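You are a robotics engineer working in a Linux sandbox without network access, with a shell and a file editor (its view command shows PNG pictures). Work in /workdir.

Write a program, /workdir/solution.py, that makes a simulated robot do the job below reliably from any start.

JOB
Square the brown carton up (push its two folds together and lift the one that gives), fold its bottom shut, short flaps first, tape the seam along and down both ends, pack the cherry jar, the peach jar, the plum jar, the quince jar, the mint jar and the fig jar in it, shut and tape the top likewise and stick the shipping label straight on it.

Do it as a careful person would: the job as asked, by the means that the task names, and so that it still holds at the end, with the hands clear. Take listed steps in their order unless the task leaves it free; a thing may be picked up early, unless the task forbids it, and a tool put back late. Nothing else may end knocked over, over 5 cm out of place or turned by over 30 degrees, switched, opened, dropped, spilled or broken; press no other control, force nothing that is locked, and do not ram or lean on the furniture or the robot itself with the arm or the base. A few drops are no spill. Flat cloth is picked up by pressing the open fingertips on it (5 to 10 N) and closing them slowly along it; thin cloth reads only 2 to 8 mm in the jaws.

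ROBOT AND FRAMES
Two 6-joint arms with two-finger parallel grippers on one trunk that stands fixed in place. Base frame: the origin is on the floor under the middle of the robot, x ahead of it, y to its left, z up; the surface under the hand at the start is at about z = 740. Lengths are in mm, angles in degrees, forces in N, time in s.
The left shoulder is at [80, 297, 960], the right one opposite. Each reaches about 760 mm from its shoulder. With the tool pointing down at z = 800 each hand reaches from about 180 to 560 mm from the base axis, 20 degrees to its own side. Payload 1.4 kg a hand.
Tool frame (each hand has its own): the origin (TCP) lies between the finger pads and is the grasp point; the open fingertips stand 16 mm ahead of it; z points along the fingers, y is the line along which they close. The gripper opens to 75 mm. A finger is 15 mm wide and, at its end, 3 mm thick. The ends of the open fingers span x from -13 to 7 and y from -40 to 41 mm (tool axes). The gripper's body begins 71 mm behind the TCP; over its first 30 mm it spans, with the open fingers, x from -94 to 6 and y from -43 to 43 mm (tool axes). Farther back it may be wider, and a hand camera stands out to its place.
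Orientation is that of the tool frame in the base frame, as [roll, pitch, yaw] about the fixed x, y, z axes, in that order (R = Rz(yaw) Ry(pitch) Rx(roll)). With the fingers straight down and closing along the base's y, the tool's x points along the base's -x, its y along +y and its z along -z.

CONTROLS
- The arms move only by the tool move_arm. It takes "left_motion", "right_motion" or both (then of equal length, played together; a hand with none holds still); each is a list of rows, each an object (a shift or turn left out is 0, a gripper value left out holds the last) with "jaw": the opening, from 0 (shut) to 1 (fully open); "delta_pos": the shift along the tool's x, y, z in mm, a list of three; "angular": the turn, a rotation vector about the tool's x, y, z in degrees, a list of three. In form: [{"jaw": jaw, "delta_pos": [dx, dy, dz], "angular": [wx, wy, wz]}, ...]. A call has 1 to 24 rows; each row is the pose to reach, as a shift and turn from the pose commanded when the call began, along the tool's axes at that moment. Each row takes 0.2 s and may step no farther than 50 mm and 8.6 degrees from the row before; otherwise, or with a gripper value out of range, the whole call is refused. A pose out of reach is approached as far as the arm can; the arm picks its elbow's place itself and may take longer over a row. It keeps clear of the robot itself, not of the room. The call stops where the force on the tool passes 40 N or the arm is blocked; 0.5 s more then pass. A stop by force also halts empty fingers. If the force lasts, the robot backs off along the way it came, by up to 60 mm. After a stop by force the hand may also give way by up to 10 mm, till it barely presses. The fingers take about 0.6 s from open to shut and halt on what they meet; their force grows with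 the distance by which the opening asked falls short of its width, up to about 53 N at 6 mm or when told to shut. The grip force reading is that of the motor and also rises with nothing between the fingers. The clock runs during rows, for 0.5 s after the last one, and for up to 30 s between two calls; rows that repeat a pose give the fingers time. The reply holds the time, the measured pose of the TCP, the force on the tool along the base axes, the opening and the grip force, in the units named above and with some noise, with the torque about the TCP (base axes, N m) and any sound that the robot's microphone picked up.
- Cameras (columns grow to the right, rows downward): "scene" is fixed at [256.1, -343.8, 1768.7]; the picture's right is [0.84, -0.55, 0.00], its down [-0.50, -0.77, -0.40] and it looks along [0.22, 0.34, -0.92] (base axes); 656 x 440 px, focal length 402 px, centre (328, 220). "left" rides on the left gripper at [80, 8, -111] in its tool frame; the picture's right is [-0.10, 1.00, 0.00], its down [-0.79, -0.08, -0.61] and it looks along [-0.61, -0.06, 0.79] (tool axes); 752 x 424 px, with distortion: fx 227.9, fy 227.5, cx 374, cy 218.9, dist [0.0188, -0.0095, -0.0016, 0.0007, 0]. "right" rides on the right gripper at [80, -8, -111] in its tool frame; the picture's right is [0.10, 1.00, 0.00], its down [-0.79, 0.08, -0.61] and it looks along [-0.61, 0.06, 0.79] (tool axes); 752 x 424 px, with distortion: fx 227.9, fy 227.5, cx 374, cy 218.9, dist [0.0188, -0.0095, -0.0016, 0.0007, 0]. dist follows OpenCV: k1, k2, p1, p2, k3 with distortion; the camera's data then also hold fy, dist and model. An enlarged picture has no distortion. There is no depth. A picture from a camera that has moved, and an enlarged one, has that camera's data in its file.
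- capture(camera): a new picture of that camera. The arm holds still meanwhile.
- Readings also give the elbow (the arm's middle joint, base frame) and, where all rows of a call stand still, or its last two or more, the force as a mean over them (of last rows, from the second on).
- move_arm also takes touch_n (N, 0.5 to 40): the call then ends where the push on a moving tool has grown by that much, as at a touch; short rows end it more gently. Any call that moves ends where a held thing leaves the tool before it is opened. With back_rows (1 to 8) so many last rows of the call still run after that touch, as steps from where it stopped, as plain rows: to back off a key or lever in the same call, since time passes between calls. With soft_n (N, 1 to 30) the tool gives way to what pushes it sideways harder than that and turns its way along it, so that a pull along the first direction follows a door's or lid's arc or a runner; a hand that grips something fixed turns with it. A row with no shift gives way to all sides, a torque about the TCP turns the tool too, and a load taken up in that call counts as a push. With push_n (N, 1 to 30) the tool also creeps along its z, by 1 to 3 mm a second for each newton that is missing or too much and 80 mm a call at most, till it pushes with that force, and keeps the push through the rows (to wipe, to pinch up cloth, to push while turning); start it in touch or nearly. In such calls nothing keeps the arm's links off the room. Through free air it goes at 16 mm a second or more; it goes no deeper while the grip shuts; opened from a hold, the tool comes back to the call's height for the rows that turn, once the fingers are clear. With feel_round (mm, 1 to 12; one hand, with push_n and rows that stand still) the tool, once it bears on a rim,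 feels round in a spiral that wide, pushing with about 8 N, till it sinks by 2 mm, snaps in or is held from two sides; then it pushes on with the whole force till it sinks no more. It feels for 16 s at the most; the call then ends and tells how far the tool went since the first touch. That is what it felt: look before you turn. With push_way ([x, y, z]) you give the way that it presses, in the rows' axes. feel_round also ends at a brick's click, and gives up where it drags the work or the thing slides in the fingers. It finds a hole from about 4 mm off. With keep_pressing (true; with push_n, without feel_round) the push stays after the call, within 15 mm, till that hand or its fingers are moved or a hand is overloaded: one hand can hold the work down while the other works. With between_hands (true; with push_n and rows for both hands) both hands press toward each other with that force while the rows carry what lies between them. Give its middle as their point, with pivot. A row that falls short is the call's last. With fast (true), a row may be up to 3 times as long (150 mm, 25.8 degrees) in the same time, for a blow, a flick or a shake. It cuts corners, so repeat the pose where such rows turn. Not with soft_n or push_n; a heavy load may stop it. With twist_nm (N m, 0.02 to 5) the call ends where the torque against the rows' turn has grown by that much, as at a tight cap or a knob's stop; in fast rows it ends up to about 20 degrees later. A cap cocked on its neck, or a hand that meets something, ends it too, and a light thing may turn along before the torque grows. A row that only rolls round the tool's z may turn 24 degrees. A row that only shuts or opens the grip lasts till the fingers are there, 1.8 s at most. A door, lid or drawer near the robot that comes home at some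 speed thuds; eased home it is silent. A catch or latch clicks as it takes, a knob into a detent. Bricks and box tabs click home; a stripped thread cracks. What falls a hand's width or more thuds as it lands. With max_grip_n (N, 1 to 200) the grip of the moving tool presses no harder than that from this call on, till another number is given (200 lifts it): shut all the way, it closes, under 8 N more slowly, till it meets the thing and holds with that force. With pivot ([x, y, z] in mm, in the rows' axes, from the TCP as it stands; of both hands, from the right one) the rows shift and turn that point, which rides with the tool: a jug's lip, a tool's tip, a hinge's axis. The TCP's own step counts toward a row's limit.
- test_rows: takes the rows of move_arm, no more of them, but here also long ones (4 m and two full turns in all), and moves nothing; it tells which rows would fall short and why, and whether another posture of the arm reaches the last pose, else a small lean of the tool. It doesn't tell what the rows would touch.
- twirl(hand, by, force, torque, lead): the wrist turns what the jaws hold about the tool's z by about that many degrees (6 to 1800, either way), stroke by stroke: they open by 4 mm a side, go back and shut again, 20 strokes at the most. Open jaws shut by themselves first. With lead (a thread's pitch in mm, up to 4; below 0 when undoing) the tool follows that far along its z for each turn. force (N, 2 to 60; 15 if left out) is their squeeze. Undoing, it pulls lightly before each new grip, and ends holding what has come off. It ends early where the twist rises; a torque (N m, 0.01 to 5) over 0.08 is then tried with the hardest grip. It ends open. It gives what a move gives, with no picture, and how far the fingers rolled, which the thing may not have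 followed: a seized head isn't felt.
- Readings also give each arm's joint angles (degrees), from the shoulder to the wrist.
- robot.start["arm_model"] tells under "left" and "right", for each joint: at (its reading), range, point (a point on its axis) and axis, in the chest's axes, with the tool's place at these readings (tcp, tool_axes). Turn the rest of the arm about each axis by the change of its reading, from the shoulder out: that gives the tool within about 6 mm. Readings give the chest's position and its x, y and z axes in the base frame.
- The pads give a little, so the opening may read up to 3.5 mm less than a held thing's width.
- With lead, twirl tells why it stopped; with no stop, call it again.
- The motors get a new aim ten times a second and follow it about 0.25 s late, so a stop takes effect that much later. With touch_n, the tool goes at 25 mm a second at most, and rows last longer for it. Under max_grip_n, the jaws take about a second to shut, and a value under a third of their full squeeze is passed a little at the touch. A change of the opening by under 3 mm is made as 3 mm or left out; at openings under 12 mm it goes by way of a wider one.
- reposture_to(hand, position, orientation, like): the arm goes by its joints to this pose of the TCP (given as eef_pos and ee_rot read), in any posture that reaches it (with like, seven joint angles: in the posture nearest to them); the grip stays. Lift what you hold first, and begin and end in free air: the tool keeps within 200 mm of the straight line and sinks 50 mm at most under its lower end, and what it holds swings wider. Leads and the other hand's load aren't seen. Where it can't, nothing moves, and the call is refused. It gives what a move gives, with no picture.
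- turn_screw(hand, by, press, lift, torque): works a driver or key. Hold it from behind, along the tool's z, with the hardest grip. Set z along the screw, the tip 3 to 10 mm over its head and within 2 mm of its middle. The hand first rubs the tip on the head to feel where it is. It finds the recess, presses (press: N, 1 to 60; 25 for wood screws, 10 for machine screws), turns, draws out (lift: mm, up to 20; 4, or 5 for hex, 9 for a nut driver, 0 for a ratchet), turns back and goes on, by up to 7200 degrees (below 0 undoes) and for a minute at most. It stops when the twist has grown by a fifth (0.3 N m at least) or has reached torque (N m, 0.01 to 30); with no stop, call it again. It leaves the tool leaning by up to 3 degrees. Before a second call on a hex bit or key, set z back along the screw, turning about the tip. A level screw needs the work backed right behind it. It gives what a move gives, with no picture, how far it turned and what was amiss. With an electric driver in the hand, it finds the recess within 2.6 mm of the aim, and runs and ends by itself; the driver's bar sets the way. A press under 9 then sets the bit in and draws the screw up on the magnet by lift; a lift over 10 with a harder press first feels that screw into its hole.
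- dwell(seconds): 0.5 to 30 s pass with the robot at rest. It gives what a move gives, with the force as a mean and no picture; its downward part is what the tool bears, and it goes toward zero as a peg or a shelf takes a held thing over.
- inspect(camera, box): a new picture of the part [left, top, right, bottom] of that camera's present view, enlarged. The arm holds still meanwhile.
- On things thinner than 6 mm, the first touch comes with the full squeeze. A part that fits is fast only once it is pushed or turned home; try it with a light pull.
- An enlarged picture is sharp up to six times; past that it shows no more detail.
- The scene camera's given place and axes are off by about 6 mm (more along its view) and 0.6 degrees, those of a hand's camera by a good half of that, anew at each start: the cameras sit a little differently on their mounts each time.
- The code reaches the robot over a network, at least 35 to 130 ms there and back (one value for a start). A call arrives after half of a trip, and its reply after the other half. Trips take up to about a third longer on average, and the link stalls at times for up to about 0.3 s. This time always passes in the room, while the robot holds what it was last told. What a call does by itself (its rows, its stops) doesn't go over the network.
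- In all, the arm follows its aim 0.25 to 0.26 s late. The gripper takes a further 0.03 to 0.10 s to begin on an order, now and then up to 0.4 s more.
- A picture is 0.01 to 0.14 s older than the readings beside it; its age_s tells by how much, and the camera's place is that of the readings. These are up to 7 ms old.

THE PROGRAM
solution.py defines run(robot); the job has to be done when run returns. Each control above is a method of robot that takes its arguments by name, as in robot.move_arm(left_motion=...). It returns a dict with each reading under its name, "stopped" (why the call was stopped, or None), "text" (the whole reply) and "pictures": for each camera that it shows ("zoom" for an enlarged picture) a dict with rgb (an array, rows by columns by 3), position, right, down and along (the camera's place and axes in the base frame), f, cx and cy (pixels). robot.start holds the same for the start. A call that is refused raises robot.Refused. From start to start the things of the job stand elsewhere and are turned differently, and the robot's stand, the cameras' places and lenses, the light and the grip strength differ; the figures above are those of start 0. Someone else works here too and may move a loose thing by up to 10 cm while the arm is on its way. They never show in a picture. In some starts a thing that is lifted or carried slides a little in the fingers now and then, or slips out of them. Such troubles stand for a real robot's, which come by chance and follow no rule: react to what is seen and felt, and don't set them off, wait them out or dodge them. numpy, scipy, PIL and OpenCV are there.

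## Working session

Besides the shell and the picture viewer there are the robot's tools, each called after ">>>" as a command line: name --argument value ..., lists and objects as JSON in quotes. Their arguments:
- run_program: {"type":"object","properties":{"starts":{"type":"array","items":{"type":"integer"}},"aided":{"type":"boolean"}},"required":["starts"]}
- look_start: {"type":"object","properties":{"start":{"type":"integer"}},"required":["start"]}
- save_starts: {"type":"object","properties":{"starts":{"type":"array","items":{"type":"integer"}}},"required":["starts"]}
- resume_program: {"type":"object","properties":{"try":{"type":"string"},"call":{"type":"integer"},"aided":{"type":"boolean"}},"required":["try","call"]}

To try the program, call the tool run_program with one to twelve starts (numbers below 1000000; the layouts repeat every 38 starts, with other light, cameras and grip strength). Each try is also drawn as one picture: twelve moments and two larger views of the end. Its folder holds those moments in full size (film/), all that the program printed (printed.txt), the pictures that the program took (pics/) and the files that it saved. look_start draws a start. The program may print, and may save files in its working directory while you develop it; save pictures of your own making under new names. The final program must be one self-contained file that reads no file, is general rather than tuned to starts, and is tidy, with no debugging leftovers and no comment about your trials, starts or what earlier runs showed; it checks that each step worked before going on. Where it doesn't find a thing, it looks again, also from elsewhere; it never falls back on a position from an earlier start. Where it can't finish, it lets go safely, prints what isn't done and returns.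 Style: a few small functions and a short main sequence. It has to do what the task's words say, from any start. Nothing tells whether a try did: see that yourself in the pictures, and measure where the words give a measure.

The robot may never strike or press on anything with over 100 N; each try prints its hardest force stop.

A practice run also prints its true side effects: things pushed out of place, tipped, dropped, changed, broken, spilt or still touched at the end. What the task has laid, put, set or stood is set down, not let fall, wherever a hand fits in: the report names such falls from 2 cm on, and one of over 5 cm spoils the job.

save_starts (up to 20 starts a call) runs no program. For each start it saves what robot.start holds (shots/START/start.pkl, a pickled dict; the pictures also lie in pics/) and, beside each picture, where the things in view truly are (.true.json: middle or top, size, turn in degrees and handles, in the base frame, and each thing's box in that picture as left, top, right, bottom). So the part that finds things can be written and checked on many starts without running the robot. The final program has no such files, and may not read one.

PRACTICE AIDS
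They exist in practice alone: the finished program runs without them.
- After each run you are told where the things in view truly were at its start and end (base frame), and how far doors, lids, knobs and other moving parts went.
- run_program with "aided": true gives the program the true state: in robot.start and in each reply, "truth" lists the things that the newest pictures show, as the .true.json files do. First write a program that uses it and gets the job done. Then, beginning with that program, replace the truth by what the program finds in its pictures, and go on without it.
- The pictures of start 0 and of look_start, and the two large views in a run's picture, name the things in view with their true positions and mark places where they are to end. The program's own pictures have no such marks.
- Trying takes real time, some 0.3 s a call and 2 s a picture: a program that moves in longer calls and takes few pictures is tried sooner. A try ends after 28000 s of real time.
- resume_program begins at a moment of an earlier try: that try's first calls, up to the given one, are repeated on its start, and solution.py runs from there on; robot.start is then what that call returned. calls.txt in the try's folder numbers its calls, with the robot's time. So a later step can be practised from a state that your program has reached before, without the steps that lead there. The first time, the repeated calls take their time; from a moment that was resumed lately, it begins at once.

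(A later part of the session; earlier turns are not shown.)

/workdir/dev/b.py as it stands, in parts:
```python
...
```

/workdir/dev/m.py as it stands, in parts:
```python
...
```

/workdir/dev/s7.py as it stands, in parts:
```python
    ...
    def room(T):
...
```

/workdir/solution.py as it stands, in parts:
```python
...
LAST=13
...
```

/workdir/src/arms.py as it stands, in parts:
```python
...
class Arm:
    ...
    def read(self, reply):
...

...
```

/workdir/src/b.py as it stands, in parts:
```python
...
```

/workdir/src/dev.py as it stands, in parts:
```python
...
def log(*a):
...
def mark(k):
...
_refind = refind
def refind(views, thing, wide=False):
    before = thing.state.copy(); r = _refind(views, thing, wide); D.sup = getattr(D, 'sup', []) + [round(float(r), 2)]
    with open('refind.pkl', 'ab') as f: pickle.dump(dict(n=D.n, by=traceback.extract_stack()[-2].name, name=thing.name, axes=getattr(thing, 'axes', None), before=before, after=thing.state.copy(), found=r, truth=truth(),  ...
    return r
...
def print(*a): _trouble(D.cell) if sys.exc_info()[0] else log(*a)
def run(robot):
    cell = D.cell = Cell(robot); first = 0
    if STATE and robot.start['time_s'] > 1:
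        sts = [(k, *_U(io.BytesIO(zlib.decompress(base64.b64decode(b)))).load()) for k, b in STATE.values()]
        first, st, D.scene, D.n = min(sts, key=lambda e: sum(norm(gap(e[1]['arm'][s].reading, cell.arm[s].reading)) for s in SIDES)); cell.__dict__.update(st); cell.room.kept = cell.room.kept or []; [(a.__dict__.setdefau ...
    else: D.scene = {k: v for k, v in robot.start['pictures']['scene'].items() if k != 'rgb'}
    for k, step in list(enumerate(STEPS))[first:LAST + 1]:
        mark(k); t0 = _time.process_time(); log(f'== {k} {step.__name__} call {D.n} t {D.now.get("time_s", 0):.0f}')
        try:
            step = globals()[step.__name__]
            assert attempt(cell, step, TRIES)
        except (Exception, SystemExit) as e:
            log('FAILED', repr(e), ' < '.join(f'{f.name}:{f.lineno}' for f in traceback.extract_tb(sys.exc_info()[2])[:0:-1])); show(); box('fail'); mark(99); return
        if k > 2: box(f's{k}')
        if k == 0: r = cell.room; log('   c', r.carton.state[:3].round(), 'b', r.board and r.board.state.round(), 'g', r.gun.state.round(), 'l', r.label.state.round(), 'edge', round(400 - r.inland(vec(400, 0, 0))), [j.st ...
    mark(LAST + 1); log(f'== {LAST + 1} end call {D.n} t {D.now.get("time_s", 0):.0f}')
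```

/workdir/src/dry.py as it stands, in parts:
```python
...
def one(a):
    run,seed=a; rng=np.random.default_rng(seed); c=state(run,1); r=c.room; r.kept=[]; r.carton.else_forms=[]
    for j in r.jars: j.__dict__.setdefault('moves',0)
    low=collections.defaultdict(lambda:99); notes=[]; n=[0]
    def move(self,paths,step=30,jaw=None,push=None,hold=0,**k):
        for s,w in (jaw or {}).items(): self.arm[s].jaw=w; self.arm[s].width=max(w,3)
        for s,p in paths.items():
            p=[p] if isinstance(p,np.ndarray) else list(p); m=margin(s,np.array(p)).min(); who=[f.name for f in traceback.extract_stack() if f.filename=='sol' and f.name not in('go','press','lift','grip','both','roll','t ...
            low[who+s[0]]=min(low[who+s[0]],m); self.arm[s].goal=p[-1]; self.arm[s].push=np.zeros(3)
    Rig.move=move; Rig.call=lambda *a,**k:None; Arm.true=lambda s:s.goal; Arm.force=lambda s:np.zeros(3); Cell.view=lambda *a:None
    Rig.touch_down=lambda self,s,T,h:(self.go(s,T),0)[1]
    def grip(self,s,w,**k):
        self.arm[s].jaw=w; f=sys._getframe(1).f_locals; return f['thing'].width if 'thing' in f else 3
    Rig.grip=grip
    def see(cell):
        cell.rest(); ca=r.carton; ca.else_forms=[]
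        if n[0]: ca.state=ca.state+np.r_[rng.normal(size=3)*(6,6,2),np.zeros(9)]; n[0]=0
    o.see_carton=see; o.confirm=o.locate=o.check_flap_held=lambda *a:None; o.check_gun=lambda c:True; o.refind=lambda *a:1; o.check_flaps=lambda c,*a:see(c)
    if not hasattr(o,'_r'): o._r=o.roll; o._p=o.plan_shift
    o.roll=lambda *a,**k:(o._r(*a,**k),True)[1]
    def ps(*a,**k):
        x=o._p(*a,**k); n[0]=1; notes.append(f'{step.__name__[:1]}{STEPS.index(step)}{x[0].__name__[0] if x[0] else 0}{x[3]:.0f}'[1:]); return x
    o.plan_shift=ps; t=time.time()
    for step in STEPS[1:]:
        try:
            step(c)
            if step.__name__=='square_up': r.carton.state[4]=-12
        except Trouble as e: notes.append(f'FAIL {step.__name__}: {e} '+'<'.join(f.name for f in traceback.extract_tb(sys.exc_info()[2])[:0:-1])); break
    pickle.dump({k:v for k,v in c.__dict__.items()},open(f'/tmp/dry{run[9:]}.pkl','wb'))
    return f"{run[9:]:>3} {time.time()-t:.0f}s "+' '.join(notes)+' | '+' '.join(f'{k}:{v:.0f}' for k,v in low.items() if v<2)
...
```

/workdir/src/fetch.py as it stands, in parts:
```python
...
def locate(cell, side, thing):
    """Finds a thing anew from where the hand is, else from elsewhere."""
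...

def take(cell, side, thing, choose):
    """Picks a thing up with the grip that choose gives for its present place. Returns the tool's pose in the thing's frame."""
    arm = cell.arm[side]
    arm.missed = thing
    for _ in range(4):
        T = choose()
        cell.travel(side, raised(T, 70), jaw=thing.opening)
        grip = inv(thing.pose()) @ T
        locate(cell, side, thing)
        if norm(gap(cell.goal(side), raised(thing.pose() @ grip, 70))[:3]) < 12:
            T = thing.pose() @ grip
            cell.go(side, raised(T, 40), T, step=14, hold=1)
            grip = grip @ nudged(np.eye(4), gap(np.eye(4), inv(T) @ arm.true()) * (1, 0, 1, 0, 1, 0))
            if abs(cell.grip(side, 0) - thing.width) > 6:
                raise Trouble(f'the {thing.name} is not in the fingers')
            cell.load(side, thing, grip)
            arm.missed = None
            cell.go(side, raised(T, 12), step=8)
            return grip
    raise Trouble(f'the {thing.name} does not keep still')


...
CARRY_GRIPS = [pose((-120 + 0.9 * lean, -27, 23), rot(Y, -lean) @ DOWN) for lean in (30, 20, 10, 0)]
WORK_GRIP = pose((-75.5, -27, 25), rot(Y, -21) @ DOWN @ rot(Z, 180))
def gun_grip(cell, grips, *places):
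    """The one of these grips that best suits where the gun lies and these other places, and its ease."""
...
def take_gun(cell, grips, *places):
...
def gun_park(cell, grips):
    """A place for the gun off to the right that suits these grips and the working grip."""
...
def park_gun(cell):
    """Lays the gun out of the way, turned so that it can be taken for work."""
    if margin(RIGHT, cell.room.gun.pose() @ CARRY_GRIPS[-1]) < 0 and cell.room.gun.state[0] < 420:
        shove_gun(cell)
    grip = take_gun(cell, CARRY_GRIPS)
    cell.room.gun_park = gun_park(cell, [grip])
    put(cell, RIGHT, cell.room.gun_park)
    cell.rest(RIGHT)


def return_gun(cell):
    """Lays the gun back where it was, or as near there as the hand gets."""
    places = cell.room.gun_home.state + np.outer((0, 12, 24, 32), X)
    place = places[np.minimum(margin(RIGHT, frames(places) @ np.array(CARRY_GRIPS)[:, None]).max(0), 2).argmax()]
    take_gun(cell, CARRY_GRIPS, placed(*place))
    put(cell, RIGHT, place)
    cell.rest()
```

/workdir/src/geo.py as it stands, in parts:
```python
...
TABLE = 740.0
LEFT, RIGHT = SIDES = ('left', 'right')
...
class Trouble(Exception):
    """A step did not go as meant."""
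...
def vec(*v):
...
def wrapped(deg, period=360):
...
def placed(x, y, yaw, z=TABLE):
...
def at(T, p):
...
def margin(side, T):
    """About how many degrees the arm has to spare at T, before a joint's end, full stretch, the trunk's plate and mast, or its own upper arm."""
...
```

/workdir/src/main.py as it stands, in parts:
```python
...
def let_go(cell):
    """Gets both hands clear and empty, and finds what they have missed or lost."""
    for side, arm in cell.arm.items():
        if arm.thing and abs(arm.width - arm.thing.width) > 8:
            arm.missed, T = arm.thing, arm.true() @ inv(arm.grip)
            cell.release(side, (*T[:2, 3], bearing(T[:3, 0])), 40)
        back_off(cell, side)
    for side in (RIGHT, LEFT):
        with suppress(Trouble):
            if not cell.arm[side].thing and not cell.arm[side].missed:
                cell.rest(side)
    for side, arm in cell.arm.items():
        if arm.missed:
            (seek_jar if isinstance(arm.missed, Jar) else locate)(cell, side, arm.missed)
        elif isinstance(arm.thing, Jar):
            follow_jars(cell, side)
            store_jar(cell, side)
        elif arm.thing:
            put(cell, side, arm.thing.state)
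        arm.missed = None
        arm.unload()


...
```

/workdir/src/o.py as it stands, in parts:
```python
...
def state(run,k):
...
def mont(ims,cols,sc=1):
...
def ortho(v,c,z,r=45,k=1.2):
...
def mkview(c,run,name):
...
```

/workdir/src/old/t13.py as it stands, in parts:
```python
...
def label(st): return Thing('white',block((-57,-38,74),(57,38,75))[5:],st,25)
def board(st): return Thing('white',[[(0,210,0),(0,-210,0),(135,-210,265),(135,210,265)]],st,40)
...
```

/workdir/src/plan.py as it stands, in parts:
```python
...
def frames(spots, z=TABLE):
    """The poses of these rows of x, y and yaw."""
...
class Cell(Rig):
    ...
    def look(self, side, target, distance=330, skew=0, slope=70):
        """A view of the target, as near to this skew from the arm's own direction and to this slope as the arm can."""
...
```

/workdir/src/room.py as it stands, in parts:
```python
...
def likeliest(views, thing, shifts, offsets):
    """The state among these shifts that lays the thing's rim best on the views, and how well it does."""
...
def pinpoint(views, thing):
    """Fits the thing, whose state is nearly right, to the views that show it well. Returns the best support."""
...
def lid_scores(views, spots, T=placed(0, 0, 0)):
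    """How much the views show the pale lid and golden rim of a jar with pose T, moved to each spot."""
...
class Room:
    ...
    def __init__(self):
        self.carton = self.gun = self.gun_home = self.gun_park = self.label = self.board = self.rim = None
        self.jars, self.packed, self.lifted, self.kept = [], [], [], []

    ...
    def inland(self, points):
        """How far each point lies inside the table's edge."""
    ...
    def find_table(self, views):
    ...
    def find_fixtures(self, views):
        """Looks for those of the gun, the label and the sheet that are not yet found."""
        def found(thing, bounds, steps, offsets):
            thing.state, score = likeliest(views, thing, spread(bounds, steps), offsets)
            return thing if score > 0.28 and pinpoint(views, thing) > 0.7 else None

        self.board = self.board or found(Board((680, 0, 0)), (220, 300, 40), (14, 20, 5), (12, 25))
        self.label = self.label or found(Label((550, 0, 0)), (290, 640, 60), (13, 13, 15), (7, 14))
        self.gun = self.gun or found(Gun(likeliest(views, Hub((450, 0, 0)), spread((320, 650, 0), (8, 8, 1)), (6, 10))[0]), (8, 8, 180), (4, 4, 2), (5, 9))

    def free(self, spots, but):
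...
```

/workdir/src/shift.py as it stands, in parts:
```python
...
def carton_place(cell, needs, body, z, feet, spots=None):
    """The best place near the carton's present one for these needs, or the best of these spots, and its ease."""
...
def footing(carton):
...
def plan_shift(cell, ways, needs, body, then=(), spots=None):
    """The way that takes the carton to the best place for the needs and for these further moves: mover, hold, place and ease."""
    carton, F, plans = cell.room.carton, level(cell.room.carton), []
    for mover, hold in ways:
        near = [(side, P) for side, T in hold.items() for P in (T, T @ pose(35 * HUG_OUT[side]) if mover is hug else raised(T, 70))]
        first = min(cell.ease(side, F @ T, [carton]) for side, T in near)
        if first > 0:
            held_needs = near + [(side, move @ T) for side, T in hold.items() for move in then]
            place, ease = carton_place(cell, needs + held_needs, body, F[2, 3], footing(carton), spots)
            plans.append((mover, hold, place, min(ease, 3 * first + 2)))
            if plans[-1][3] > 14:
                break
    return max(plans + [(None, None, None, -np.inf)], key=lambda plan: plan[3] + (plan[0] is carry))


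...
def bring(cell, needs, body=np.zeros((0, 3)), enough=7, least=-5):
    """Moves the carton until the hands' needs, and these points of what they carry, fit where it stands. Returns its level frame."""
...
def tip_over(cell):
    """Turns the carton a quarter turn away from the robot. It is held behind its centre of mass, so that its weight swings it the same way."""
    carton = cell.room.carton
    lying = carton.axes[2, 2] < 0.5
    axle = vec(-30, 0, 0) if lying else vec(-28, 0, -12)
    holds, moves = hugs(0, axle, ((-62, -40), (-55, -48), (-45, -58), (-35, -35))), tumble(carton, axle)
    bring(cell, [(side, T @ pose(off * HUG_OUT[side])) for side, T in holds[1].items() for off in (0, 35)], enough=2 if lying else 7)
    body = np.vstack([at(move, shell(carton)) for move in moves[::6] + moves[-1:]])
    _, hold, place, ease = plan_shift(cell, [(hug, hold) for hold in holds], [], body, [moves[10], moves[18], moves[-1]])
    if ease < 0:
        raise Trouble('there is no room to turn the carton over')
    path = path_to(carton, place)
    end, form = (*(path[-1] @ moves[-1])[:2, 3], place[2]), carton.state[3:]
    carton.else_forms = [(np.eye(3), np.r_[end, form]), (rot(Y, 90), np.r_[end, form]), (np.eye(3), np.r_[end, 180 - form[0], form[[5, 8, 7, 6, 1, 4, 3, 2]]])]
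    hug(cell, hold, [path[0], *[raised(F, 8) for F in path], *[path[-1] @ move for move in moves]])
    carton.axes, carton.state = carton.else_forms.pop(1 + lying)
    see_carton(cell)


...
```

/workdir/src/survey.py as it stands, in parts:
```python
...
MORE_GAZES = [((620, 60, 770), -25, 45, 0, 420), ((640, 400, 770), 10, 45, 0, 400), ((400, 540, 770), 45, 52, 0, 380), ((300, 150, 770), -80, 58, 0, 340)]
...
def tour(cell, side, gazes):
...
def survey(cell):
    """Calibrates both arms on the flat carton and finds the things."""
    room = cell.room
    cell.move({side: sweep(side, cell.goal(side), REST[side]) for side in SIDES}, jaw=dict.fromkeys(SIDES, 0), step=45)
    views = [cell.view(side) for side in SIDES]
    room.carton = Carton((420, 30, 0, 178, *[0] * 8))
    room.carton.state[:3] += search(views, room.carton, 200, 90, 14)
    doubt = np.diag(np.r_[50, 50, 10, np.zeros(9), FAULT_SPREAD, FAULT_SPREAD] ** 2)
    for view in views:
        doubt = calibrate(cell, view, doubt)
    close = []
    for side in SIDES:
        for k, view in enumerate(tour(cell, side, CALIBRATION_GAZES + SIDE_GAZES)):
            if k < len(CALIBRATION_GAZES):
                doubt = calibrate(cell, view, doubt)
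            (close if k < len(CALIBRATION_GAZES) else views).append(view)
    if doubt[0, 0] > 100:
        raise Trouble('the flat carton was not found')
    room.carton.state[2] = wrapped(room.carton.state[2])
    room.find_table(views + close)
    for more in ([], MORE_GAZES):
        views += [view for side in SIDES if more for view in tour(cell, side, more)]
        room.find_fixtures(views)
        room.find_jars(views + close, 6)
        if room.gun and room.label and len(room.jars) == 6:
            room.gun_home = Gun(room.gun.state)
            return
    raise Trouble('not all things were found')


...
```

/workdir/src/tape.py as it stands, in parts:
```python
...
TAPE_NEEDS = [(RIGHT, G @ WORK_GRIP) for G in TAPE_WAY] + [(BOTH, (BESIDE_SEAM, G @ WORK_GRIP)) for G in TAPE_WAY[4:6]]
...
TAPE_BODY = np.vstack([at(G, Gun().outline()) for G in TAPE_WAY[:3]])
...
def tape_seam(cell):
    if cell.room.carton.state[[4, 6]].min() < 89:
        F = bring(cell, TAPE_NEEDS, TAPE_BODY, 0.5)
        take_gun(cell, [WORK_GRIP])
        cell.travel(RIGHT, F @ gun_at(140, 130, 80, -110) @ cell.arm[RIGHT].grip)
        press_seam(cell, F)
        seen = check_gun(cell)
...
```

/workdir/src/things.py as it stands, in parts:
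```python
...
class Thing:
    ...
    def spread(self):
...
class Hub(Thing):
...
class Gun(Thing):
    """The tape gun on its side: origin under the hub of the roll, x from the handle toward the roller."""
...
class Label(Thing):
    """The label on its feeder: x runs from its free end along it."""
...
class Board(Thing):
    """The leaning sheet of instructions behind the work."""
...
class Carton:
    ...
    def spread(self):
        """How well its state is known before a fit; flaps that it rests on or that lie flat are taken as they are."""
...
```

```bash
cd /workdir/src; grep -n "truth" ../runs/108_start18/log.txt | head -2 | cut -c200-400; grep -h "held thing left" ../runs/*/log.txt | grep -c STOP; grep -l "right hand): the held thing left" ../runs/*/log.txt; ./m.py 3 0.75 '108_start18/tr1' '108_start18/tr2' '108_start18/v2_3' '108_start25/tr1' '108_start25/v1_0' '108_start28/tr1'; cat m.py
```

```text
, 'label': [475.0, -340.0, 815.0], 'feeder': [501.0, -340.0, 777.0], 'gun': [203.0, -218.0, 767.0]}
, 'label': [475.0, -340.0, 815.0], 'feeder': [501.0, -340.0, 777.0], 'gun': [203.0, -218.0, 767.0]}
22
../runs/019_start37/log.txt
../runs/071_start9/log.txt
../runs/096_start7/log.txt
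../runs/108_start18/log.txt
#!/usr/bin/env python3
"""m.py cols scale run/name ... (globs) -> pics/a.png"""
import sys,glob,cv2,numpy as np
fs=[f for a in sys.argv[3:] for f in sorted(glob.glob('/workdir/runs/'+a+('' if '.' in a else '.jpg')))]; c=int(sys.argv[1]); s=float(sys.argv[2]); ims=[]
for f in fs:
    i=cv2.imread(f); h,w=int(440*s),int(700*s); k=min(h/i.shape[0],w/i.shape[1]); i=cv2.resize(i,None,fx=k,fy=k,interpolation=cv2.INTER_AREA)[:h,:w]
    o=np.zeros((h,w,3),np.uint8); o[:i.shape[0],:i.shape[1]]=i; cv2.putText(o,f[14:-4].replace('start',''),(3,13),0,.45,(0,255,255),1); ims.append(o)
while len(ims)%c: ims.append(ims[0]*0)
cv2.imwrite('/workdir/pics/a.png',np.vstack([np.hstack(ims[i:i+c]) for i in range(0,len(ims),c)]))
```

View /workdir/pics/a.png

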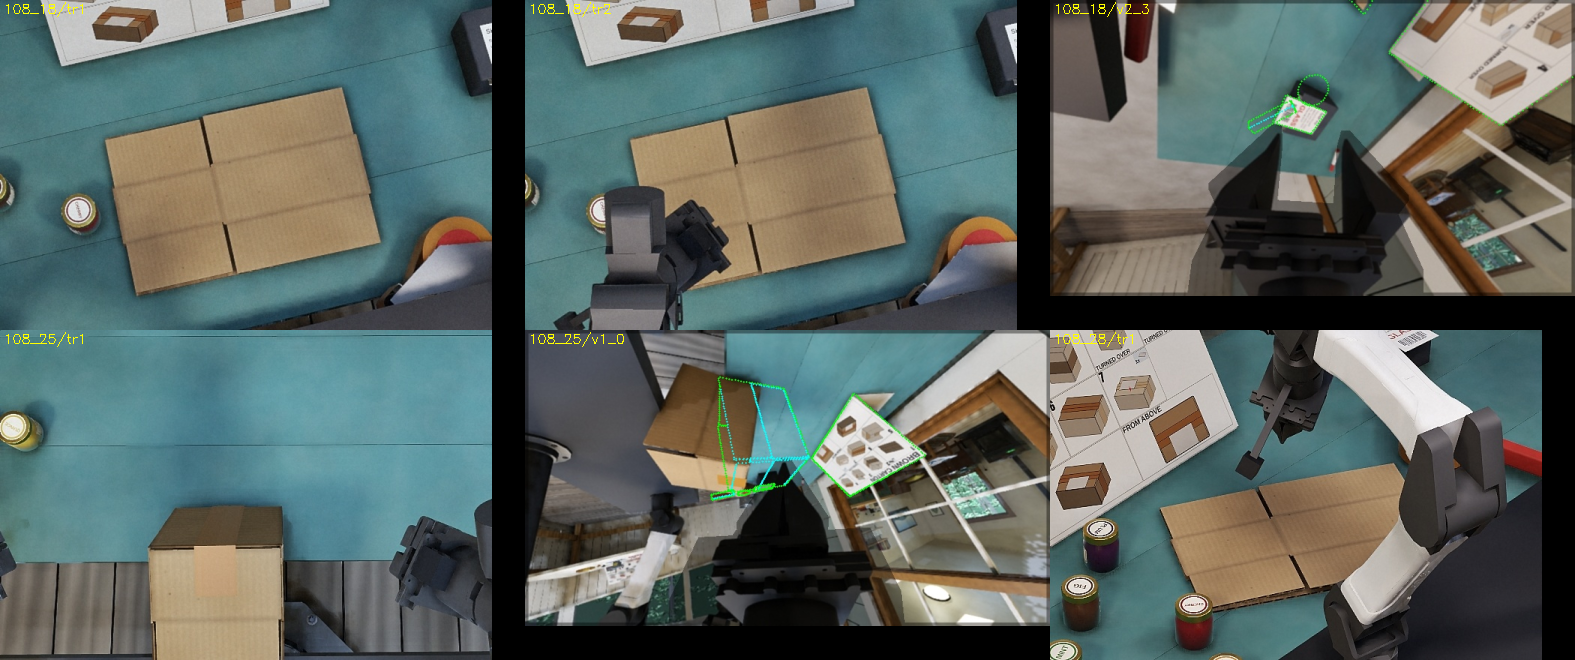

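```bash
cd /workdir/src; grep -E "^ c |shift|^ at|s6|== 7" ../runs/108_start25/log.txt | cut -c1-220; grep -hE "^ c " ../runs/108*/log.txt | cut -c1-100; for n in 7 15 19 20 22 27 36; do sed -n '/== 7/,/== 8/p' ../runs/108_start$n/log.txt | grep -E "shift" | tr '\n' ' '; echo; done; ls ../runs/108_start25/film | tr '\n' ' '; sed -n 340,372p ../runs/108_start25/calls.txt | cut -c1-100 | tr '\n' ';'
```

```text
 c [439 -57 -1] b [714 -120 9] g [526 -326 12] l [482 -498 4] edge 285 [[410.0, 200.0], [491.0, 195.0], [472.0, 323.0], [691.0, 308.0], [591.0, 278.0], [378.0, 399.0]]
 shift drag lr [439 -57 -1] to [485 -50 25] ease 17
 at [480 -47 23] ease 15
 shift carry l [445 41 -27] to [415 20 -88] ease 18
 at [418 27 -87] ease 18
 shift carry l [420 22 -87] to [415 20 -35] ease 6
 at [420 22 -35] ease 5
 at [420 22 -35] ease 9
 at [419 14 -36] ease 4
 [338] s6 est [418 14 -36 88 90 90 90 90] sup [0.87, 0.94, 0.88] true [425 21 861] az -37 up -1.00 bbf:90 bw:92 fbf:90 lbf:93 rbf:92 rtf:0 rw:88
== 7 turn_over call 338 t 658
 shift hug lr [418 14 -36] to [440 10 -8] ease 18
 at [437 8 -7] ease 18
 shift hug lr [437 8 -7] to [395 0 -2] ease 10
 c [404 -42 5] b [728 62 -10] g [549 -318 -1] l [554 -475 -3] edge 285 [[391.0, 294.0], [343.0, 208.
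 c [392 84 0] b [644 99 0] g [433 -180 10] l [474 -339 0] edge 200 [[406.0, 327.0], [450.0, 518.0], 
 c [359 -54 34] b [619 -51 15] g [478 -349 -1] l [348 -541 23] edge 188 [[431.0, 209.0], [440.0, 305
 c [326 15 -2] b [572 -35 -0] g [369 -235 4] l [379 -470 -19] edge 153 [[254.0, 260.0], [271.0, 354.
 c [336 -68 0] b [587 -50 0] g [381 -328 10] l [418 -488 0] edge 150 [[243.0, 242.0], [276.0, 322.0]
 c [439 -57 -1] b [714 -120 9] g [526 -326 12] l [482 -498 4] edge 285 [[410.0, 200.0], [491.0, 195.
 c [390 42 -0] b [763 105 0] g [532 -205 15] l [562 -422 -0] edge 287 [[404.0, 356.0], [368.0, 457.0
 c [367 102 -18] b [670 57 -10] g [490 -182 5] l [467 -391 34] edge 240 [[301.0, 430.0], [406.0, 504
 c [434 -3 4] b [630 -18 -0] g [408 -254 12] l [527 -469 17] edge 180 [[461.0, 490.0], [306.0, 439.0
 shift hug lr [470 -45 -36] to [455 -40 -10] ease 18  shift hug lr [455 -39 -9] to [395 0 -2] ease 10  shift hug lr [370 0 -3] to [415 30 0] ease 13 
 shift hug lr [414 8 -36] to [440 10 -8] ease 18  shift hug lr [438 7 -5] to [395 0 -2] ease 10  shift hug lr [359 -2 -1] to [425 0 -2] ease 19  shift hug lr [425 -6 -2] to [415 30 0] ease 14 
 shift hug lr [463 -70 -35] to [445 -80 -8] ease 18  shift hug lr [447 -78 -6] to [395 0 -2] ease 10  shift hug lr [301 -1 -0] to [425 -20 0] ease 18  shift hug lr [424 -20 -1] to [415 30 0] ease 14 
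 shift hug lr [397 21 -26] to [405 -50 -2] ease 14  shift hug lr [407 -48 -1] to [395 0 -2] ease 10 
 shift hug lr [418 49 -30] to [410 -160 0] ease 19  shift hug lr [411 -158 -0] to [395 0 -2] ease 10  shift hug lr [310 2 -2] to [410 -150 0] ease 18  shift hug lr [409 -153 -0] to [410 -10 -2] ease 15 
 shift hug lr [468 -50 -34] to [475 -50 -15] ease 18  shift hug lr [476 -50 -15] to [400 0 -2] ease 9  shift hug lr [371 -0 -6] to [430 0 -5] ease 18  shift hug lr [430 -2 -3] to [400 30 0] ease 10 
 shift hug lr [468 -44 -34] to [470 -40 -12] ease 19  shift hug lr [473 -41 -12] to [395 0 -2] ease 10  shift hug lr [318 -1 -1] to [425 -20 0] ease 18  shift hug lr [422 -22 -1] to [415 30 0] ease 14 
00_0s.png 01_30s.png 02_77s.png 03_133s.png 04_177s.png 05_224s.png 06_319s.png 07_398s.png 08_500s.png 09_624s.png 10_892s.png 11_1026s.png 340 670.6 s move_arm;341 670.7 s capture;342 670.8 s capture;343 672.5 s move_arm;344 674.2 s move_arm;345 676.7 s move_arm;346 678.1 s move_arm;347 679.5 s move_arm;348 683.8 s move_arm;349 687.2 s move_arm;350 687.3 s capture;351 687.4 s capture;352 696.6 s move_arm;353 701.7 s move_arm;354 701.7 s capture;355 701.8 s capture;356 703.7 s move_arm;357 705.1 s move_arm;358 711.0 s move_arm;359 716.4 s move_arm;360 719.3 s move_arm;361 720.7 s move_arm;362 722.1 s move_arm;363 726.2 s move_arm;364 730.4 s move_arm;365 730.5 s capture;366 730.6 s capture;367 739.3 s move_arm;368 739.3 s capture;369 742.8 s move_arm;370 760.9 s move_arm;371 760.9 s capture;372 763.3 s move_arm;
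```

```bash
cd /workdir/src; cat > /tmp/t4.py <<'E'
from o import *
c=state('108_start28',99); r=c.room
print(r.board and r.board.state, r.gun and r.gun.state, r.label and r.label.state, [j.state[:2] for j in r.jars])
E
python3 -c "exec(open('/tmp/t4.py').read())"; sed -n 30,50p o.py; grep -A3 "tape gun" ../shots/28/*scene.true.json ../shots/28/pics/*scene.true.json 2>/dev/null | head -12 | cut -c1-300
```

```text
[646.5 110.    2.7] [ 396.  -256.7   11. ] [ 590.6 -397.1   -4.3] [array([360. , 297.3]), array([247.7, 350.9]), array([405.2, 475.3]), array([486.7, 374.1]), array([555.1, 275.2])]
def mkview(c,run,name):
    side=name.split('_')[1]; base=f'/workdir/runs/{run}/pics/{name}'
    p=json.load(open(base+'.json')); p['rgb']=cv2.imread(base+'.png')[:,:,::-1]; p={a:np.array(b) if isinstance(b,list) else b for a,b in p.items()}
    cam=lambda p: pose(p['position'],frame(vec(*p['along']),vec(*p['right'])))
    root=run if glob.glob(f'/workdir/runs/{run}/mark0.pkl') else max(r[14:-10] for r in glob.glob('/workdir/runs/*_'+run.split('_')[1]+'/mark0.pkl') if r[14:17]<=run[:3])
    first=json.load(open(f'/workdir/runs/{root}/pics/000_{side}.json')); c0=state(root,0)
    a=c.arm[side]; a.reading=a.told=cam(p)@inv(inv(c0.arm[side].reading)@cam(first)); a.angles=joints(side,a.reading); a.width=0
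    o=c.arm[OTHER[side]]; o.reading=o.told=REST[o.side]; o.angles=joints(o.side,o.reading)
    return View(a,o,p)
def drawn(v,things,crop=None):
    im=bgr(v)
    for t in things:
        o=Outline(v,t,t.state,7); u,z=v.project(o.points)
        for j in np.flatnonzero(o.shown&(z>20)): cv2.circle(im,tuple(np.clip(u[j],-9,2000).round().astype(int).tolist()),0,(0,255,0) if o.rim[j] else (255,255,0),-1)
    if crop:
        u=np.clip(v.project(vec(*things[0].state[:2],850))[0].astype(int),crop,(752-crop,424-crop)); im=im[u[1]-crop:u[1]+crop,u[0]-crop:u[0]+crop]
    return im
```

```bash
cd /workdir/src; cat > /tmp/t4.py <<'E'
from o import *
c=state('108_start28',99); r=c.room
print(r.rim, r.inland(vec(277,505,0)))
fs=sorted(glob.glob('/workdir/runs/108_start28/pics/*_left.json'))[1:18]
vs=[mkview(c,'108_start28',f.split('/')[-1][:-5]) for f in fs]
sp=vec(277,505)+spread((24,24),(3,3))
print([ (f.split('/')[-1][:3], round(float(lid_scores([v],sp).max()),2)) for f,v in zip(fs,vs)], lid_scores(vs,sp).max(), sp[lid_scores(vs,sp).argmax()])
mont([ortho(v,(277,505),801,70,1.2) for v in vs],9,1)
E
python3 -c "exec(open('/tmp/t4.py').read())"; ls ../shots/28 ../shots/28/*; grep -hE "^ c " ../runs/*/log.txt | grep -oE "edge [0-9]+" | sort | uniq -c | tr '\n' ' '
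```

```text
[[ 630. -665.]
 [ 840. -550.]
 [ 845. -245.]
 [ 790.  560.]
 [ 755.  690.]
 [ 615.  695.]
 [ 350.  680.]
 [ 320.  640.]
 [ 200.  285.]
 [ 190.   25.]
 [ 185. -665.]] 2.495108263854135
[('002', 0.0), ('006', 0.0), ('009', 0.0), ('011', 0.0), ('014', 0.0), ('016', 0.0), ('019', 0.0), ('021', 0.0), ('024', 0.0), ('026', 0.0), ('029', 0.0), ('031', 0.0), ('067', 0.0), ('069', 0.0), ('071', 0.82), ('074', 0.0), ('095', 0.0)] 0.8171932606628419 [274. 511.]
../shots/28/start.pkl

../shots/28:
pics
start.pkl

../shots/28/pics:
000_left.json
000_left.png
000_left.true.json
000_right.json
000_right.png
000_right.true.json
000_scene.json
000_scene.png
000_scene.true.json
      6 edge 150       3 edge 152       3 edge 153       7 edge 180       1 edge 181       3 edge 185       4 edge 187       2 edge 188       1 edge 193       1 edge 195       2 edge 197       2 edge 200       1 edge 201       2 edge 203       1 edge 204       1 edge 206       1 edge 237       2 edge 238       5 edge 240       5 edge 242       1 edge 245       1 edge 250       2 edge 252       1 edge 271       1 edge 275       1 edge 280       3 edge 282       1 edge 284       7 edge 285       1 edge 286       1 edge 287       4 edge 290       1 edge 292       1 edge 295       1 edge 328       1 edge 330       1 edge 333 
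```

View /workdir/pics/a.png

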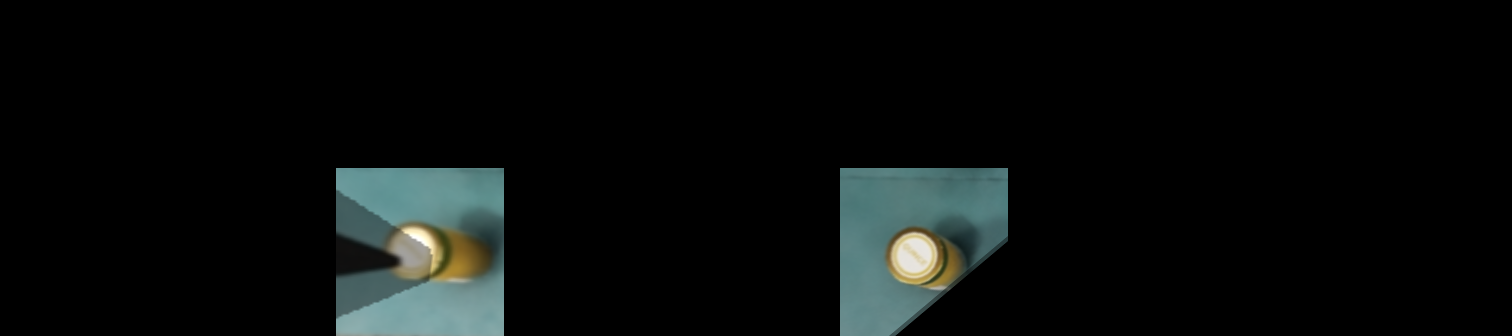

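```bash
cd /workdir/src; ./e <<'E'
sub('survey.py','''    room.find_table(views + close)
    for more in ([], MORE_GAZES):
        views += [view for side in SIDES if more for view in tour(cell, side, more)]
''','''    for more in ([], MORE_GAZES):
        views += [view for side in SIDES if more for view in tour(cell, side, more)]
        room.find_table(views + close)
''')
sub('shift.py','''            place, ease = carton_place(cell, needs + held_needs, body, F[2, 3], footing(carton), spots)''','''            feet = np.vstack([footing(carton), *[at(move, -55 * Z) for move in then]])
            place, ease = carton_place(cell, needs + held_needs, body, F[2, 3], feet, spots)''')
sub('shift.py','''vec(-28, 0, -12)''','''vec(-32, 0, -6)''')
E
for r in 071_start9 096_start7; do grep -B3 -A5 "right hand): the held" ../runs/$r/log.txt | cut -c1-330; done; grep -h -A1 "held thing left" ../runs/{09,10}*/log.txt | grep -oE "row [0-9]+ \([a-z]+|travel:[0-9]+ < [a-z_]+|check:[0-9]+ < [a-z_]+" | paste - - | sort | uniq -c; sed -n 105,111p ../runs/108_start18/calls.txt; grep -E "put tape" ../runs/108*/log.txt | awk '{print $1,$6,$7,$8,$10,$11,$12,$NF}' | cut -c13- | head -30
```

```text
 [656] STOP ['right hand out of reach, approached as far as the arm can: row 1 (row 1: the arm would meet the other arm; short by 22.0 mm and 2.0 degrees)']
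 put tape gun r [425 -588 48] -> [425 -588 48] w 21.7
 at [433 -20 -47] ease 9
 [677] STOP stopped in row 11 (right hand): the held thing left the tool; the commanded pose is n []
TROUBLE 3 stopped in row 11 (right hand): the held thing lef check:320 < travel:908 < tape_seam:1606
 [679] | l [283 231 1069] off [-0 0 -0] P[-0 0 0] w0.0 | r [420 -305 936] off [-0 -0 -0] P[-0 1 -4] w0.0
 [680] tr3 est [433 -20 -47 92 53 91 71 87] true [437 -25 787] az -46 up 1.00 btf:51 ftf:17 lbf:90 ltf:87 lw:90 rw:90
 truth {'cherry': [464.0, 2.0, 774.0], 'peach': [414.0, 48.0, 778.0], 'plum': [359.0, -1.0, 778.0], 'quince': [408.0, -54.0, 774.0], 'mint': [518.0, -47.0, 778.0], 'fig': [461.0, -107.0, 778.0], 'label': [552.0, -402.0, 815.0], 'gun': [557.0, -552.0, 789.0], 'feeder': [578.0, -406.0, 777.0]}
FAILED Trouble('tape_seam') attempt:1746
 [680] | l [283 231 1069] off [-0 0 -0] P[-0 0 0] w0.0 | r [420 -305 936] off [-0 -0 -0] P[-0 1 -4] w0.0
 [254] s5 est [451 -36 -32 91 52 83 52 83] sup [0.85, 0.95, 0.83] true [460 -40 861] az -33 up -1.00 bbf:50 btf:2 bw:89 fbf:53 lbf:88 rbf:88 rw:91
== 6 tape_seam call 254 t 514
 at [451 -36 -32] ease 6
 [262] STOP stopped in row 6 (right hand): the held thing left the tool; the commanded pose is no []
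TROUBLE 2 stopped in row 6 (right hand): the held thing left check:325 < travel:938 < tape_seam:1792
 [264] | l [278 233 1066] off [-0 -0 -0] P[0 -0 -0] w0.0 | r [294 -624 856] off [-0 -0 -0] P[-0 -1 -7] w0.0
 [265] tr2 est [451 -36 -32 91 52 83 52 83] sup [0.95, 0.83, 0.87] true [460 -39 861] az -32 up -1.00 bbf:50 bw:89 fbf:53 rbf:88 rtf:-0 rw:91
 truth {'cherry': [362.0, 586.0, 770.0], 'peach': [481.0, 487.0, 770.0], 'quince': [449.0, 340.0, 765.0], 'mint': [319.0, 437.0, 770.0], 'fig': [425.0, 544.0, 770.0], 'label': [534.0, -477.0, 815.0], 'gun': [275.0, -664.0, 769.0], 'feeder': [559.0, -469.0, 777.0]}
 at [448 -35 -32] ease 6
 gun in hand [0.7 -1.8 0.6 0.9] 0.76 rest pitch 0.6 [-131 -22 32]
      1 check:323 < travel	row 4 (left
      1 check:323 < travel	row 6 (left
      1 check:325 < travel	row 7 (left
      1 check:340 < travel	
      1 check:340 < travel	row 5 (left
      1 check:340 < travel	row 7 (left
      1 row 15 (right	row 15 (right
      1 row 4 (left	check:323 < travel
      1 row 4 (left	row 4 (left
      1 row 5 (left	check:340 < travel
      2 row 5 (left	row 5 (left
      1 row 6 (left	check:325 < travel
      1 row 6 (left	row 6 (left
      1 row 6 (right	row 6 (right
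      1 row 7 (left	check:339 < travel
      1 row 7 (left	check:340 < travel
105 228.8 s move_arm
106 228.8 s capture
107 230.9 s move_arm
108 232.5 s move_arm
109 233.4 s move_arm
110 240.4 s move_arm
111 241.2 s reposture_to
start15/log.txt: [544 -318 -1] [410 -585 20] 21.9
start15/log.txt: [414 -585 21] [410 -585 20] 21.9
start15/log.txt: [411 -586 20] [410 -585 20] 21.9
start15/log.txt: [408 -589 20] [549 -318 -1] 21.9
start18/log.txt: [430 -180 11] [500 -540 40] 21.9
start19/log.txt: [476 -349 -1] [530 -600 -100] 21.7
start19/log.txt: [532 -600 -102] [530 -600 -100] 21.7
start19/log.txt: [529 -599 -102] [530 -600 -100] 21.7
start19/log.txt: [534 -599 -99] [478 -349 -1] 21.7
start20/log.txt: [417 -234 3] [305 -600 10] 21.9
start20/log.txt: [306 -601 11] [305 -600 10] 21.9
start20/log.txt: [303 -605 9] [305 -600 10] 21.9
start20/log.txt: [305 -591 17] [401 -235 4] 21.9
start22/log.txt: [422 -326 8] [260 -555 0] 21.8
start22/log.txt: [261 -554 1] [260 -555 0] 21.8
start22/log.txt: [262 -548 6] [260 -555 0] 21.8
start22/log.txt: [256 -544 7] [393 -328 10] 21.8
start25/log.txt: [520 -327 12] [380 -600 10] 21.8
start25/log.txt: [384 -602 10] [380 -600 10] 21.8
start27/log.txt: [528 -206 15] [515 -570 30] 21.8
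start27/log.txt: [524 -567 30] [524 -567 30] 21.8
start27/log.txt: [523 -559 37] [515 -570 30] 21.8
start27/log.txt: [514 -560 38] [515 -570 30] 21.8
start27/log.txt: [505 -569 37] [532 -205 15] 21.8
start36/log.txt: [485 -181 6] [365 -510 20] 21.8
start36/log.txt: [371 -506 21] [365 -510 20] 21.8
start36/log.txt: [366 -507 21] [365 -510 20] 21.8
start36/log.txt: [363 -510 23] [490 -182 5] 21.8
start7/log.txt: [408 -253 13] [290 -525 0] 21.6
start7/log.txt: [290 -528 1] [290 -525 0] 21.6
```

```bash
cd /workdir/src; grep -n "find_table" survey.py; grep -n "vec(-32, 0, -6)\|-55 \* Z" shift.py; sed -n 1,200p sight.py | sed -n '/^def tint/,/^class Outline/p' | head -40; sed -n '/^def contrast/,/^def search/p' sight.py
```

```text
60:        room.find_table(views + close)
116:            feet = np.vstack([footing(carton), *[at(move, -55 * Z) for move in then]])
178:    axle = vec(-30, 0, 0) if lying else vec(-32, 0, -6)
def tint(view, colour):
    """A map of the view from -1 (surely not this colour) to 1 (surely so)."""
    r, g, b = view.rgb.transpose(2, 0, 1)
    total = r + g + b + 20
    warm, red = (r - b) / total, (r - g) / total
    scores = {'card': lambda: np.minimum((warm - 0.03) / 0.04, (0.2 - red) / 0.04), 'red': lambda: ((r - 2 * g + b) / total - 0.12) / 0.08,
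              'white': lambda: (view.rgb.min(2) - 125) / 45, 'teal': lambda: np.minimum((-warm - 0.04) / 0.03, (-red - 0.045) / 0.025),
              'jar': lambda: np.maximum(r - 0.85 * np.minimum(g, b), g - b - 0.12 * total) / total / 0.04,
              'gold': lambda: 1 - np.abs(cv2.cvtColor(view.rgb, cv2.COLOR_RGB2HSV)[..., 0] - 46) / 15}
    return np.clip(scores[colour](), -1, 1)


def normals(faces):
    return unit(np.cross(faces[:, 1] - faces[:, 0], faces[:, 2] - faces[:, 1]))


def covering(faces, eye, points):
    """Where on the sight line from the eye (0) to each point (1) the nearest face lies; inf if there is none."""
    rays, corners, n = (points - eye).T, faces - eye, normals(faces)
    sides = np.cross(corners, np.roll(corners, -1, 1)) @ rays
    share = (n * corners[:, 0]).sum(1)[:, None] / np.minimum(n @ rays, -1e-9)
    return np.where((sides <= 0).all(1), share, np.inf).min(0)


class Outline:
def contrast(views, thing, moves, offsets):
    """For each of these moves of the thing: how many probes of its rim the views bear out, and how many they show."""
    borne, shown = np.zeros((2, len(moves)))
    for view in views:
        outline, image = Outline(view, thing, thing.state, max(10, 2.5 * offsets[0])), tint(view, thing.colour)
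        probes = np.hstack([outline.probes(offset) for offset in offsets])
        for part in np.array_split(np.arange(len(moves)), len(moves) // 2000 + 1):
            (inner, seen), (outer, also) = [view.sample(image, at(moves[part], p)) for p in probes]
            borne[part] += (seen * also * (inner - outer) / 2).sum(1)
            shown[part] += (seen * also).sum(1)
    return borne, shown


def moves_about(centre, shifts, turns):
    moves = np.tile(np.eye(4), (len(turns), 1, 1))
    moves[:, :3, :3] = Rotation.from_rotvec(turns, degrees=True).as_matrix()
    moves[:, :3, 3] = centre - moves[:, :3, :3] @ centre + shifts
    return moves


def spread(bounds, steps):
    return grid(*[step * np.arange(-(bound // step), bound // step + 1) for bound, step in zip(bounds, steps)])


def search(views, thing, radius, swing, step):
```

```bash
cd /workdir/src; ./e <<'E'
sub('room.py','''        def found(thing, bounds, steps, offsets):
            thing.state, score = likeliest(views, thing, spread(bounds, steps), offsets)
            return thing if score > 0.28 and pinpoint(views, thing) > 0.7 else None

        self.board = self.board or found(Board((680, 0, 0)), (220, 300, 40), (14, 20, 5), (12, 25))
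        self.label = self.label or found(Label((550, 0, 0)), (290, 640, 60), (13, 13, 15), (7, 14))
        self.gun = self.gun or found(Gun(likeliest(views, Hub((450, 0, 0)), spread((320, 650, 0), (8, 8, 1)), (6, 10))[0]), (8, 8, 180), (4, 4, 2), (5, 9))
''','''        self.board = self.board or spotted(views, Board((680, 0, 0)), (220, 300, 40), (14, 20, 5), (12, 25))
        self.label = self.label or spotted(views, Label((550, 0, 0)), (290, 640, 60), (13, 13, 15), (7, 14))
        self.gun = self.gun or spotted_gun(views)
''')
sub('room.py','''def refind(views, thing, wide=False):''','''def spotted(views, thing, bounds, steps, offsets):
    """The thing where the views show it within these bounds, or None."""
    thing.state, score = likeliest(views, thing, spread(bounds, steps), offsets)
    return thing if score > 0.28 and pinpoint(views, thing) > 0.7 else None


def spotted_gun(views):
    hub, _ = likeliest(views, Hub((450, 0, 0)), spread((320, 700, 0), (8, 8, 1)), (6, 10))
    return spotted(views, Gun(hub), (8, 8, 180), (4, 4, 2), (5, 9))


def refind(views, thing, wide=False):''')
sub('room.py','''self.jars, self.packed, self.lifted, self.kept = [], [], [], []''','''self.jars, self.packed, self.lifted, self.kept, self.gun_grips = [], [], [], [], []''')
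sub('fetch.py','''def take(cell, side, thing, choose):''','''def seek_gun(cell, side, gun):
    """Finds the gun, which may have fallen and rolled off."""
    with suppress(Trouble):
        return locate(cell, side, gun)
    found = spotted_gun([cell.look(side, vec(x, y, TABLE + 40), 400) for x, y in ((280, -560), (520, -560), (520, -200), (280, -200))])
    if not found:
        raise Trouble('the tape gun was not found')
    gun.state = found.state


def take(cell, side, thing, choose):''')
sub('fetch.py','''    grip = take_gun(cell, CARRY_GRIPS)
    cell.room.gun_park = gun_park(cell, [grip])
''','''    cell.room.gun_grips.append(take_gun(cell, CARRY_GRIPS + [WORK_GRIP] * bool(cell.room.gun_grips)))
    cell.room.gun_park = gun_park(cell, cell.room.gun_grips[:1] + cell.room.gun_grips[-1:])
''')
sub('fetch.py','''def return_gun(cell):
    """Lays the gun back where it was, or as near there as the hand gets."""
    places = cell.room.gun_home.state + np.outer((0, 12, 24, 32), X)
    place = places[np.minimum(margin(RIGHT, frames(places) @ np.array(CARRY_GRIPS)[:, None]).max(0), 2).argmax()]
''','''def keep_parked(cell):
    """Parks the gun anew if a fall has left it elsewhere."""
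    astray = cell.room.gun.state - cell.room.gun_park
    if norm(astray[:2]) > 50 or abs(wrapped(astray[2])) > 20:
        park_gun(cell)


def return_gun(cell):
    """Lays the gun back where it was, or as near there as the hand gets."""
    places = cell.room.gun_home.state + np.outer((0, 12, 24, 32), X)
    place = places[np.minimum(margin(RIGHT, frames(places) @ np.array(CARRY_GRIPS)[:, None]).max(0), 2).argmax()]
    if gun_grip(cell, CARRY_GRIPS, placed(*place))[1] < -3:
        keep_parked(cell)
''')
sub('tape.py','''        F = bring(cell, TAPE_NEEDS, TAPE_BODY, 0.5)
''','''        keep_parked(cell)
        F = bring(cell, TAPE_NEEDS, TAPE_BODY, 0.5)
''')
sub('main.py','''(seek_jar if isinstance(arm.missed, Jar) else locate)(cell, side, arm.missed)''','''(seek_jar if isinstance(arm.missed, Jar) else seek_gun)(cell, side, arm.missed)''')
sub('dev.py',"cell.room.kept = cell.room.kept or [];","cell.room.kept = cell.room.kept or []; cell.room.__dict__.setdefault('gun_grips', CARRY_GRIPS[1:2] * (first > 2));")
sub('dry.py',"r.kept=[];","r.kept=[]; r.gun_grips=[];")
E
sed -i 's/    astray = cell.room.gun.state - cell.room.gun_park/    off = cell.room.gun.state - cell.room.gun_park/; s/if norm(astray\[:2\]) > 50 or abs(wrapped(astray\[2\])) > 20:/if norm(off[:2]) > 50 or abs(wrapped(off[2])) > 20:/' fetch.py
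grep -hE "^ c " ../runs/*/log.txt /dev/null -H | grep -E "edge 3" | cut -c1-100; OMP_NUM_THREADS=1 OPENBLAS_NUM_THREADS=1 timeout 560 python3 dry.py 1 25 27 4 9
```

```text
../runs/059_start16/log.txt: c [440 -59 -5] b [768 -105 -1] g [589 -333 6] l [734 -506 -16] edge 330
../runs/060_start16/log.txt: c [440 -58 -5] b [767 -104 -1] g [587 -333 6] l [732 -506 -17] edge 328
../runs/093_start1/log.txt: c [508 94 -16] b [800 118 -2] g [636 -197 -1] l [537 -359 -22] edge 333 
 25 64s 3d17 4c18 5c6 7h19 7h10 7h18 7h14 8c18 FAIL pack_jars: the jar has not gone down into its slot pack_jar<pack_jars | 
 27 56s 3d17 4c18 5c9 7h18 7h9 7h18 7h14 8c18 FAIL pack_jars: the jar has not gone down into its slot pack_jar<pack_jars | 
  4 51s 4c18 5c9 7h18 7h9 7h19 7h14 8c16 FAIL pack_jars: the jar has not gone down into its slot pack_jar<pack_jars | 
  9 49s 4c18 5c6 7h19 7h9 7h18 7h14 8c16 FAIL pack_jars: the jar has not gone down into its slot pack_jar<pack_jars | 
```

```bash
cd /workdir/src; ./e <<'E'
sub('dry.py',"f=sys._getframe(1).f_locals; return f['thing'].width if 'thing' in f else 3","f=sys._getframe(1).f_locals; return f['thing'].width if 'thing' in f else 3")
sub('dry.py',"self.arm[s].jaw=w; self.arm[s].width=max(w,3)","self.arm[s].jaw=w; self.arm[s].width=max(w,3)")
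sub('dry.py',"        for s,p in paths.items():\n","        for s,p in paths.items():\n            if self.arm[s].thing: self.arm[s].width=self.arm[s].thing.width\n")
sub('dry.py',"o.check_gun=lambda c:True;","o.check_gun=lambda c:True; o.label_skew=lambda *a:0;")
sub('dev.py',"""mark(LAST + 1); log(f'== {LAST + 1} end call {D.n} t {D.now.get("time_s", 0):.0f}')""","""mark(LAST + 1); log(f'== {LAST + 1} end call {D.n} t {D.now.get("time_s", 0):.0f} mem {__import__("resource").getrusage(0).ru_maxrss} cpu {_time.process_time():.0f}')""")
E
OMP_NUM_THREADS=1 OPENBLAS_NUM_THREADS=1 timeout 560 python3 dry.py 1 1 16; ./b.py 13 w.py; free -m
```

```text
  1 289s 3d17 4c16 5c9 7h18 7h3 7h20 7h8 8c16 9c11 9c11 9c11 9c11 10c7 10c7 | 
 16 191s 3d17 4c17 5c9 7h18 7h4 7h18 7h8 8c15 9c11 9c12 10c7 | 
2315 lines
               total        used        free      shared  buff/cache   available
Mem:            3984         369        3537          13         331        3615
Swap:              0           0           0
```

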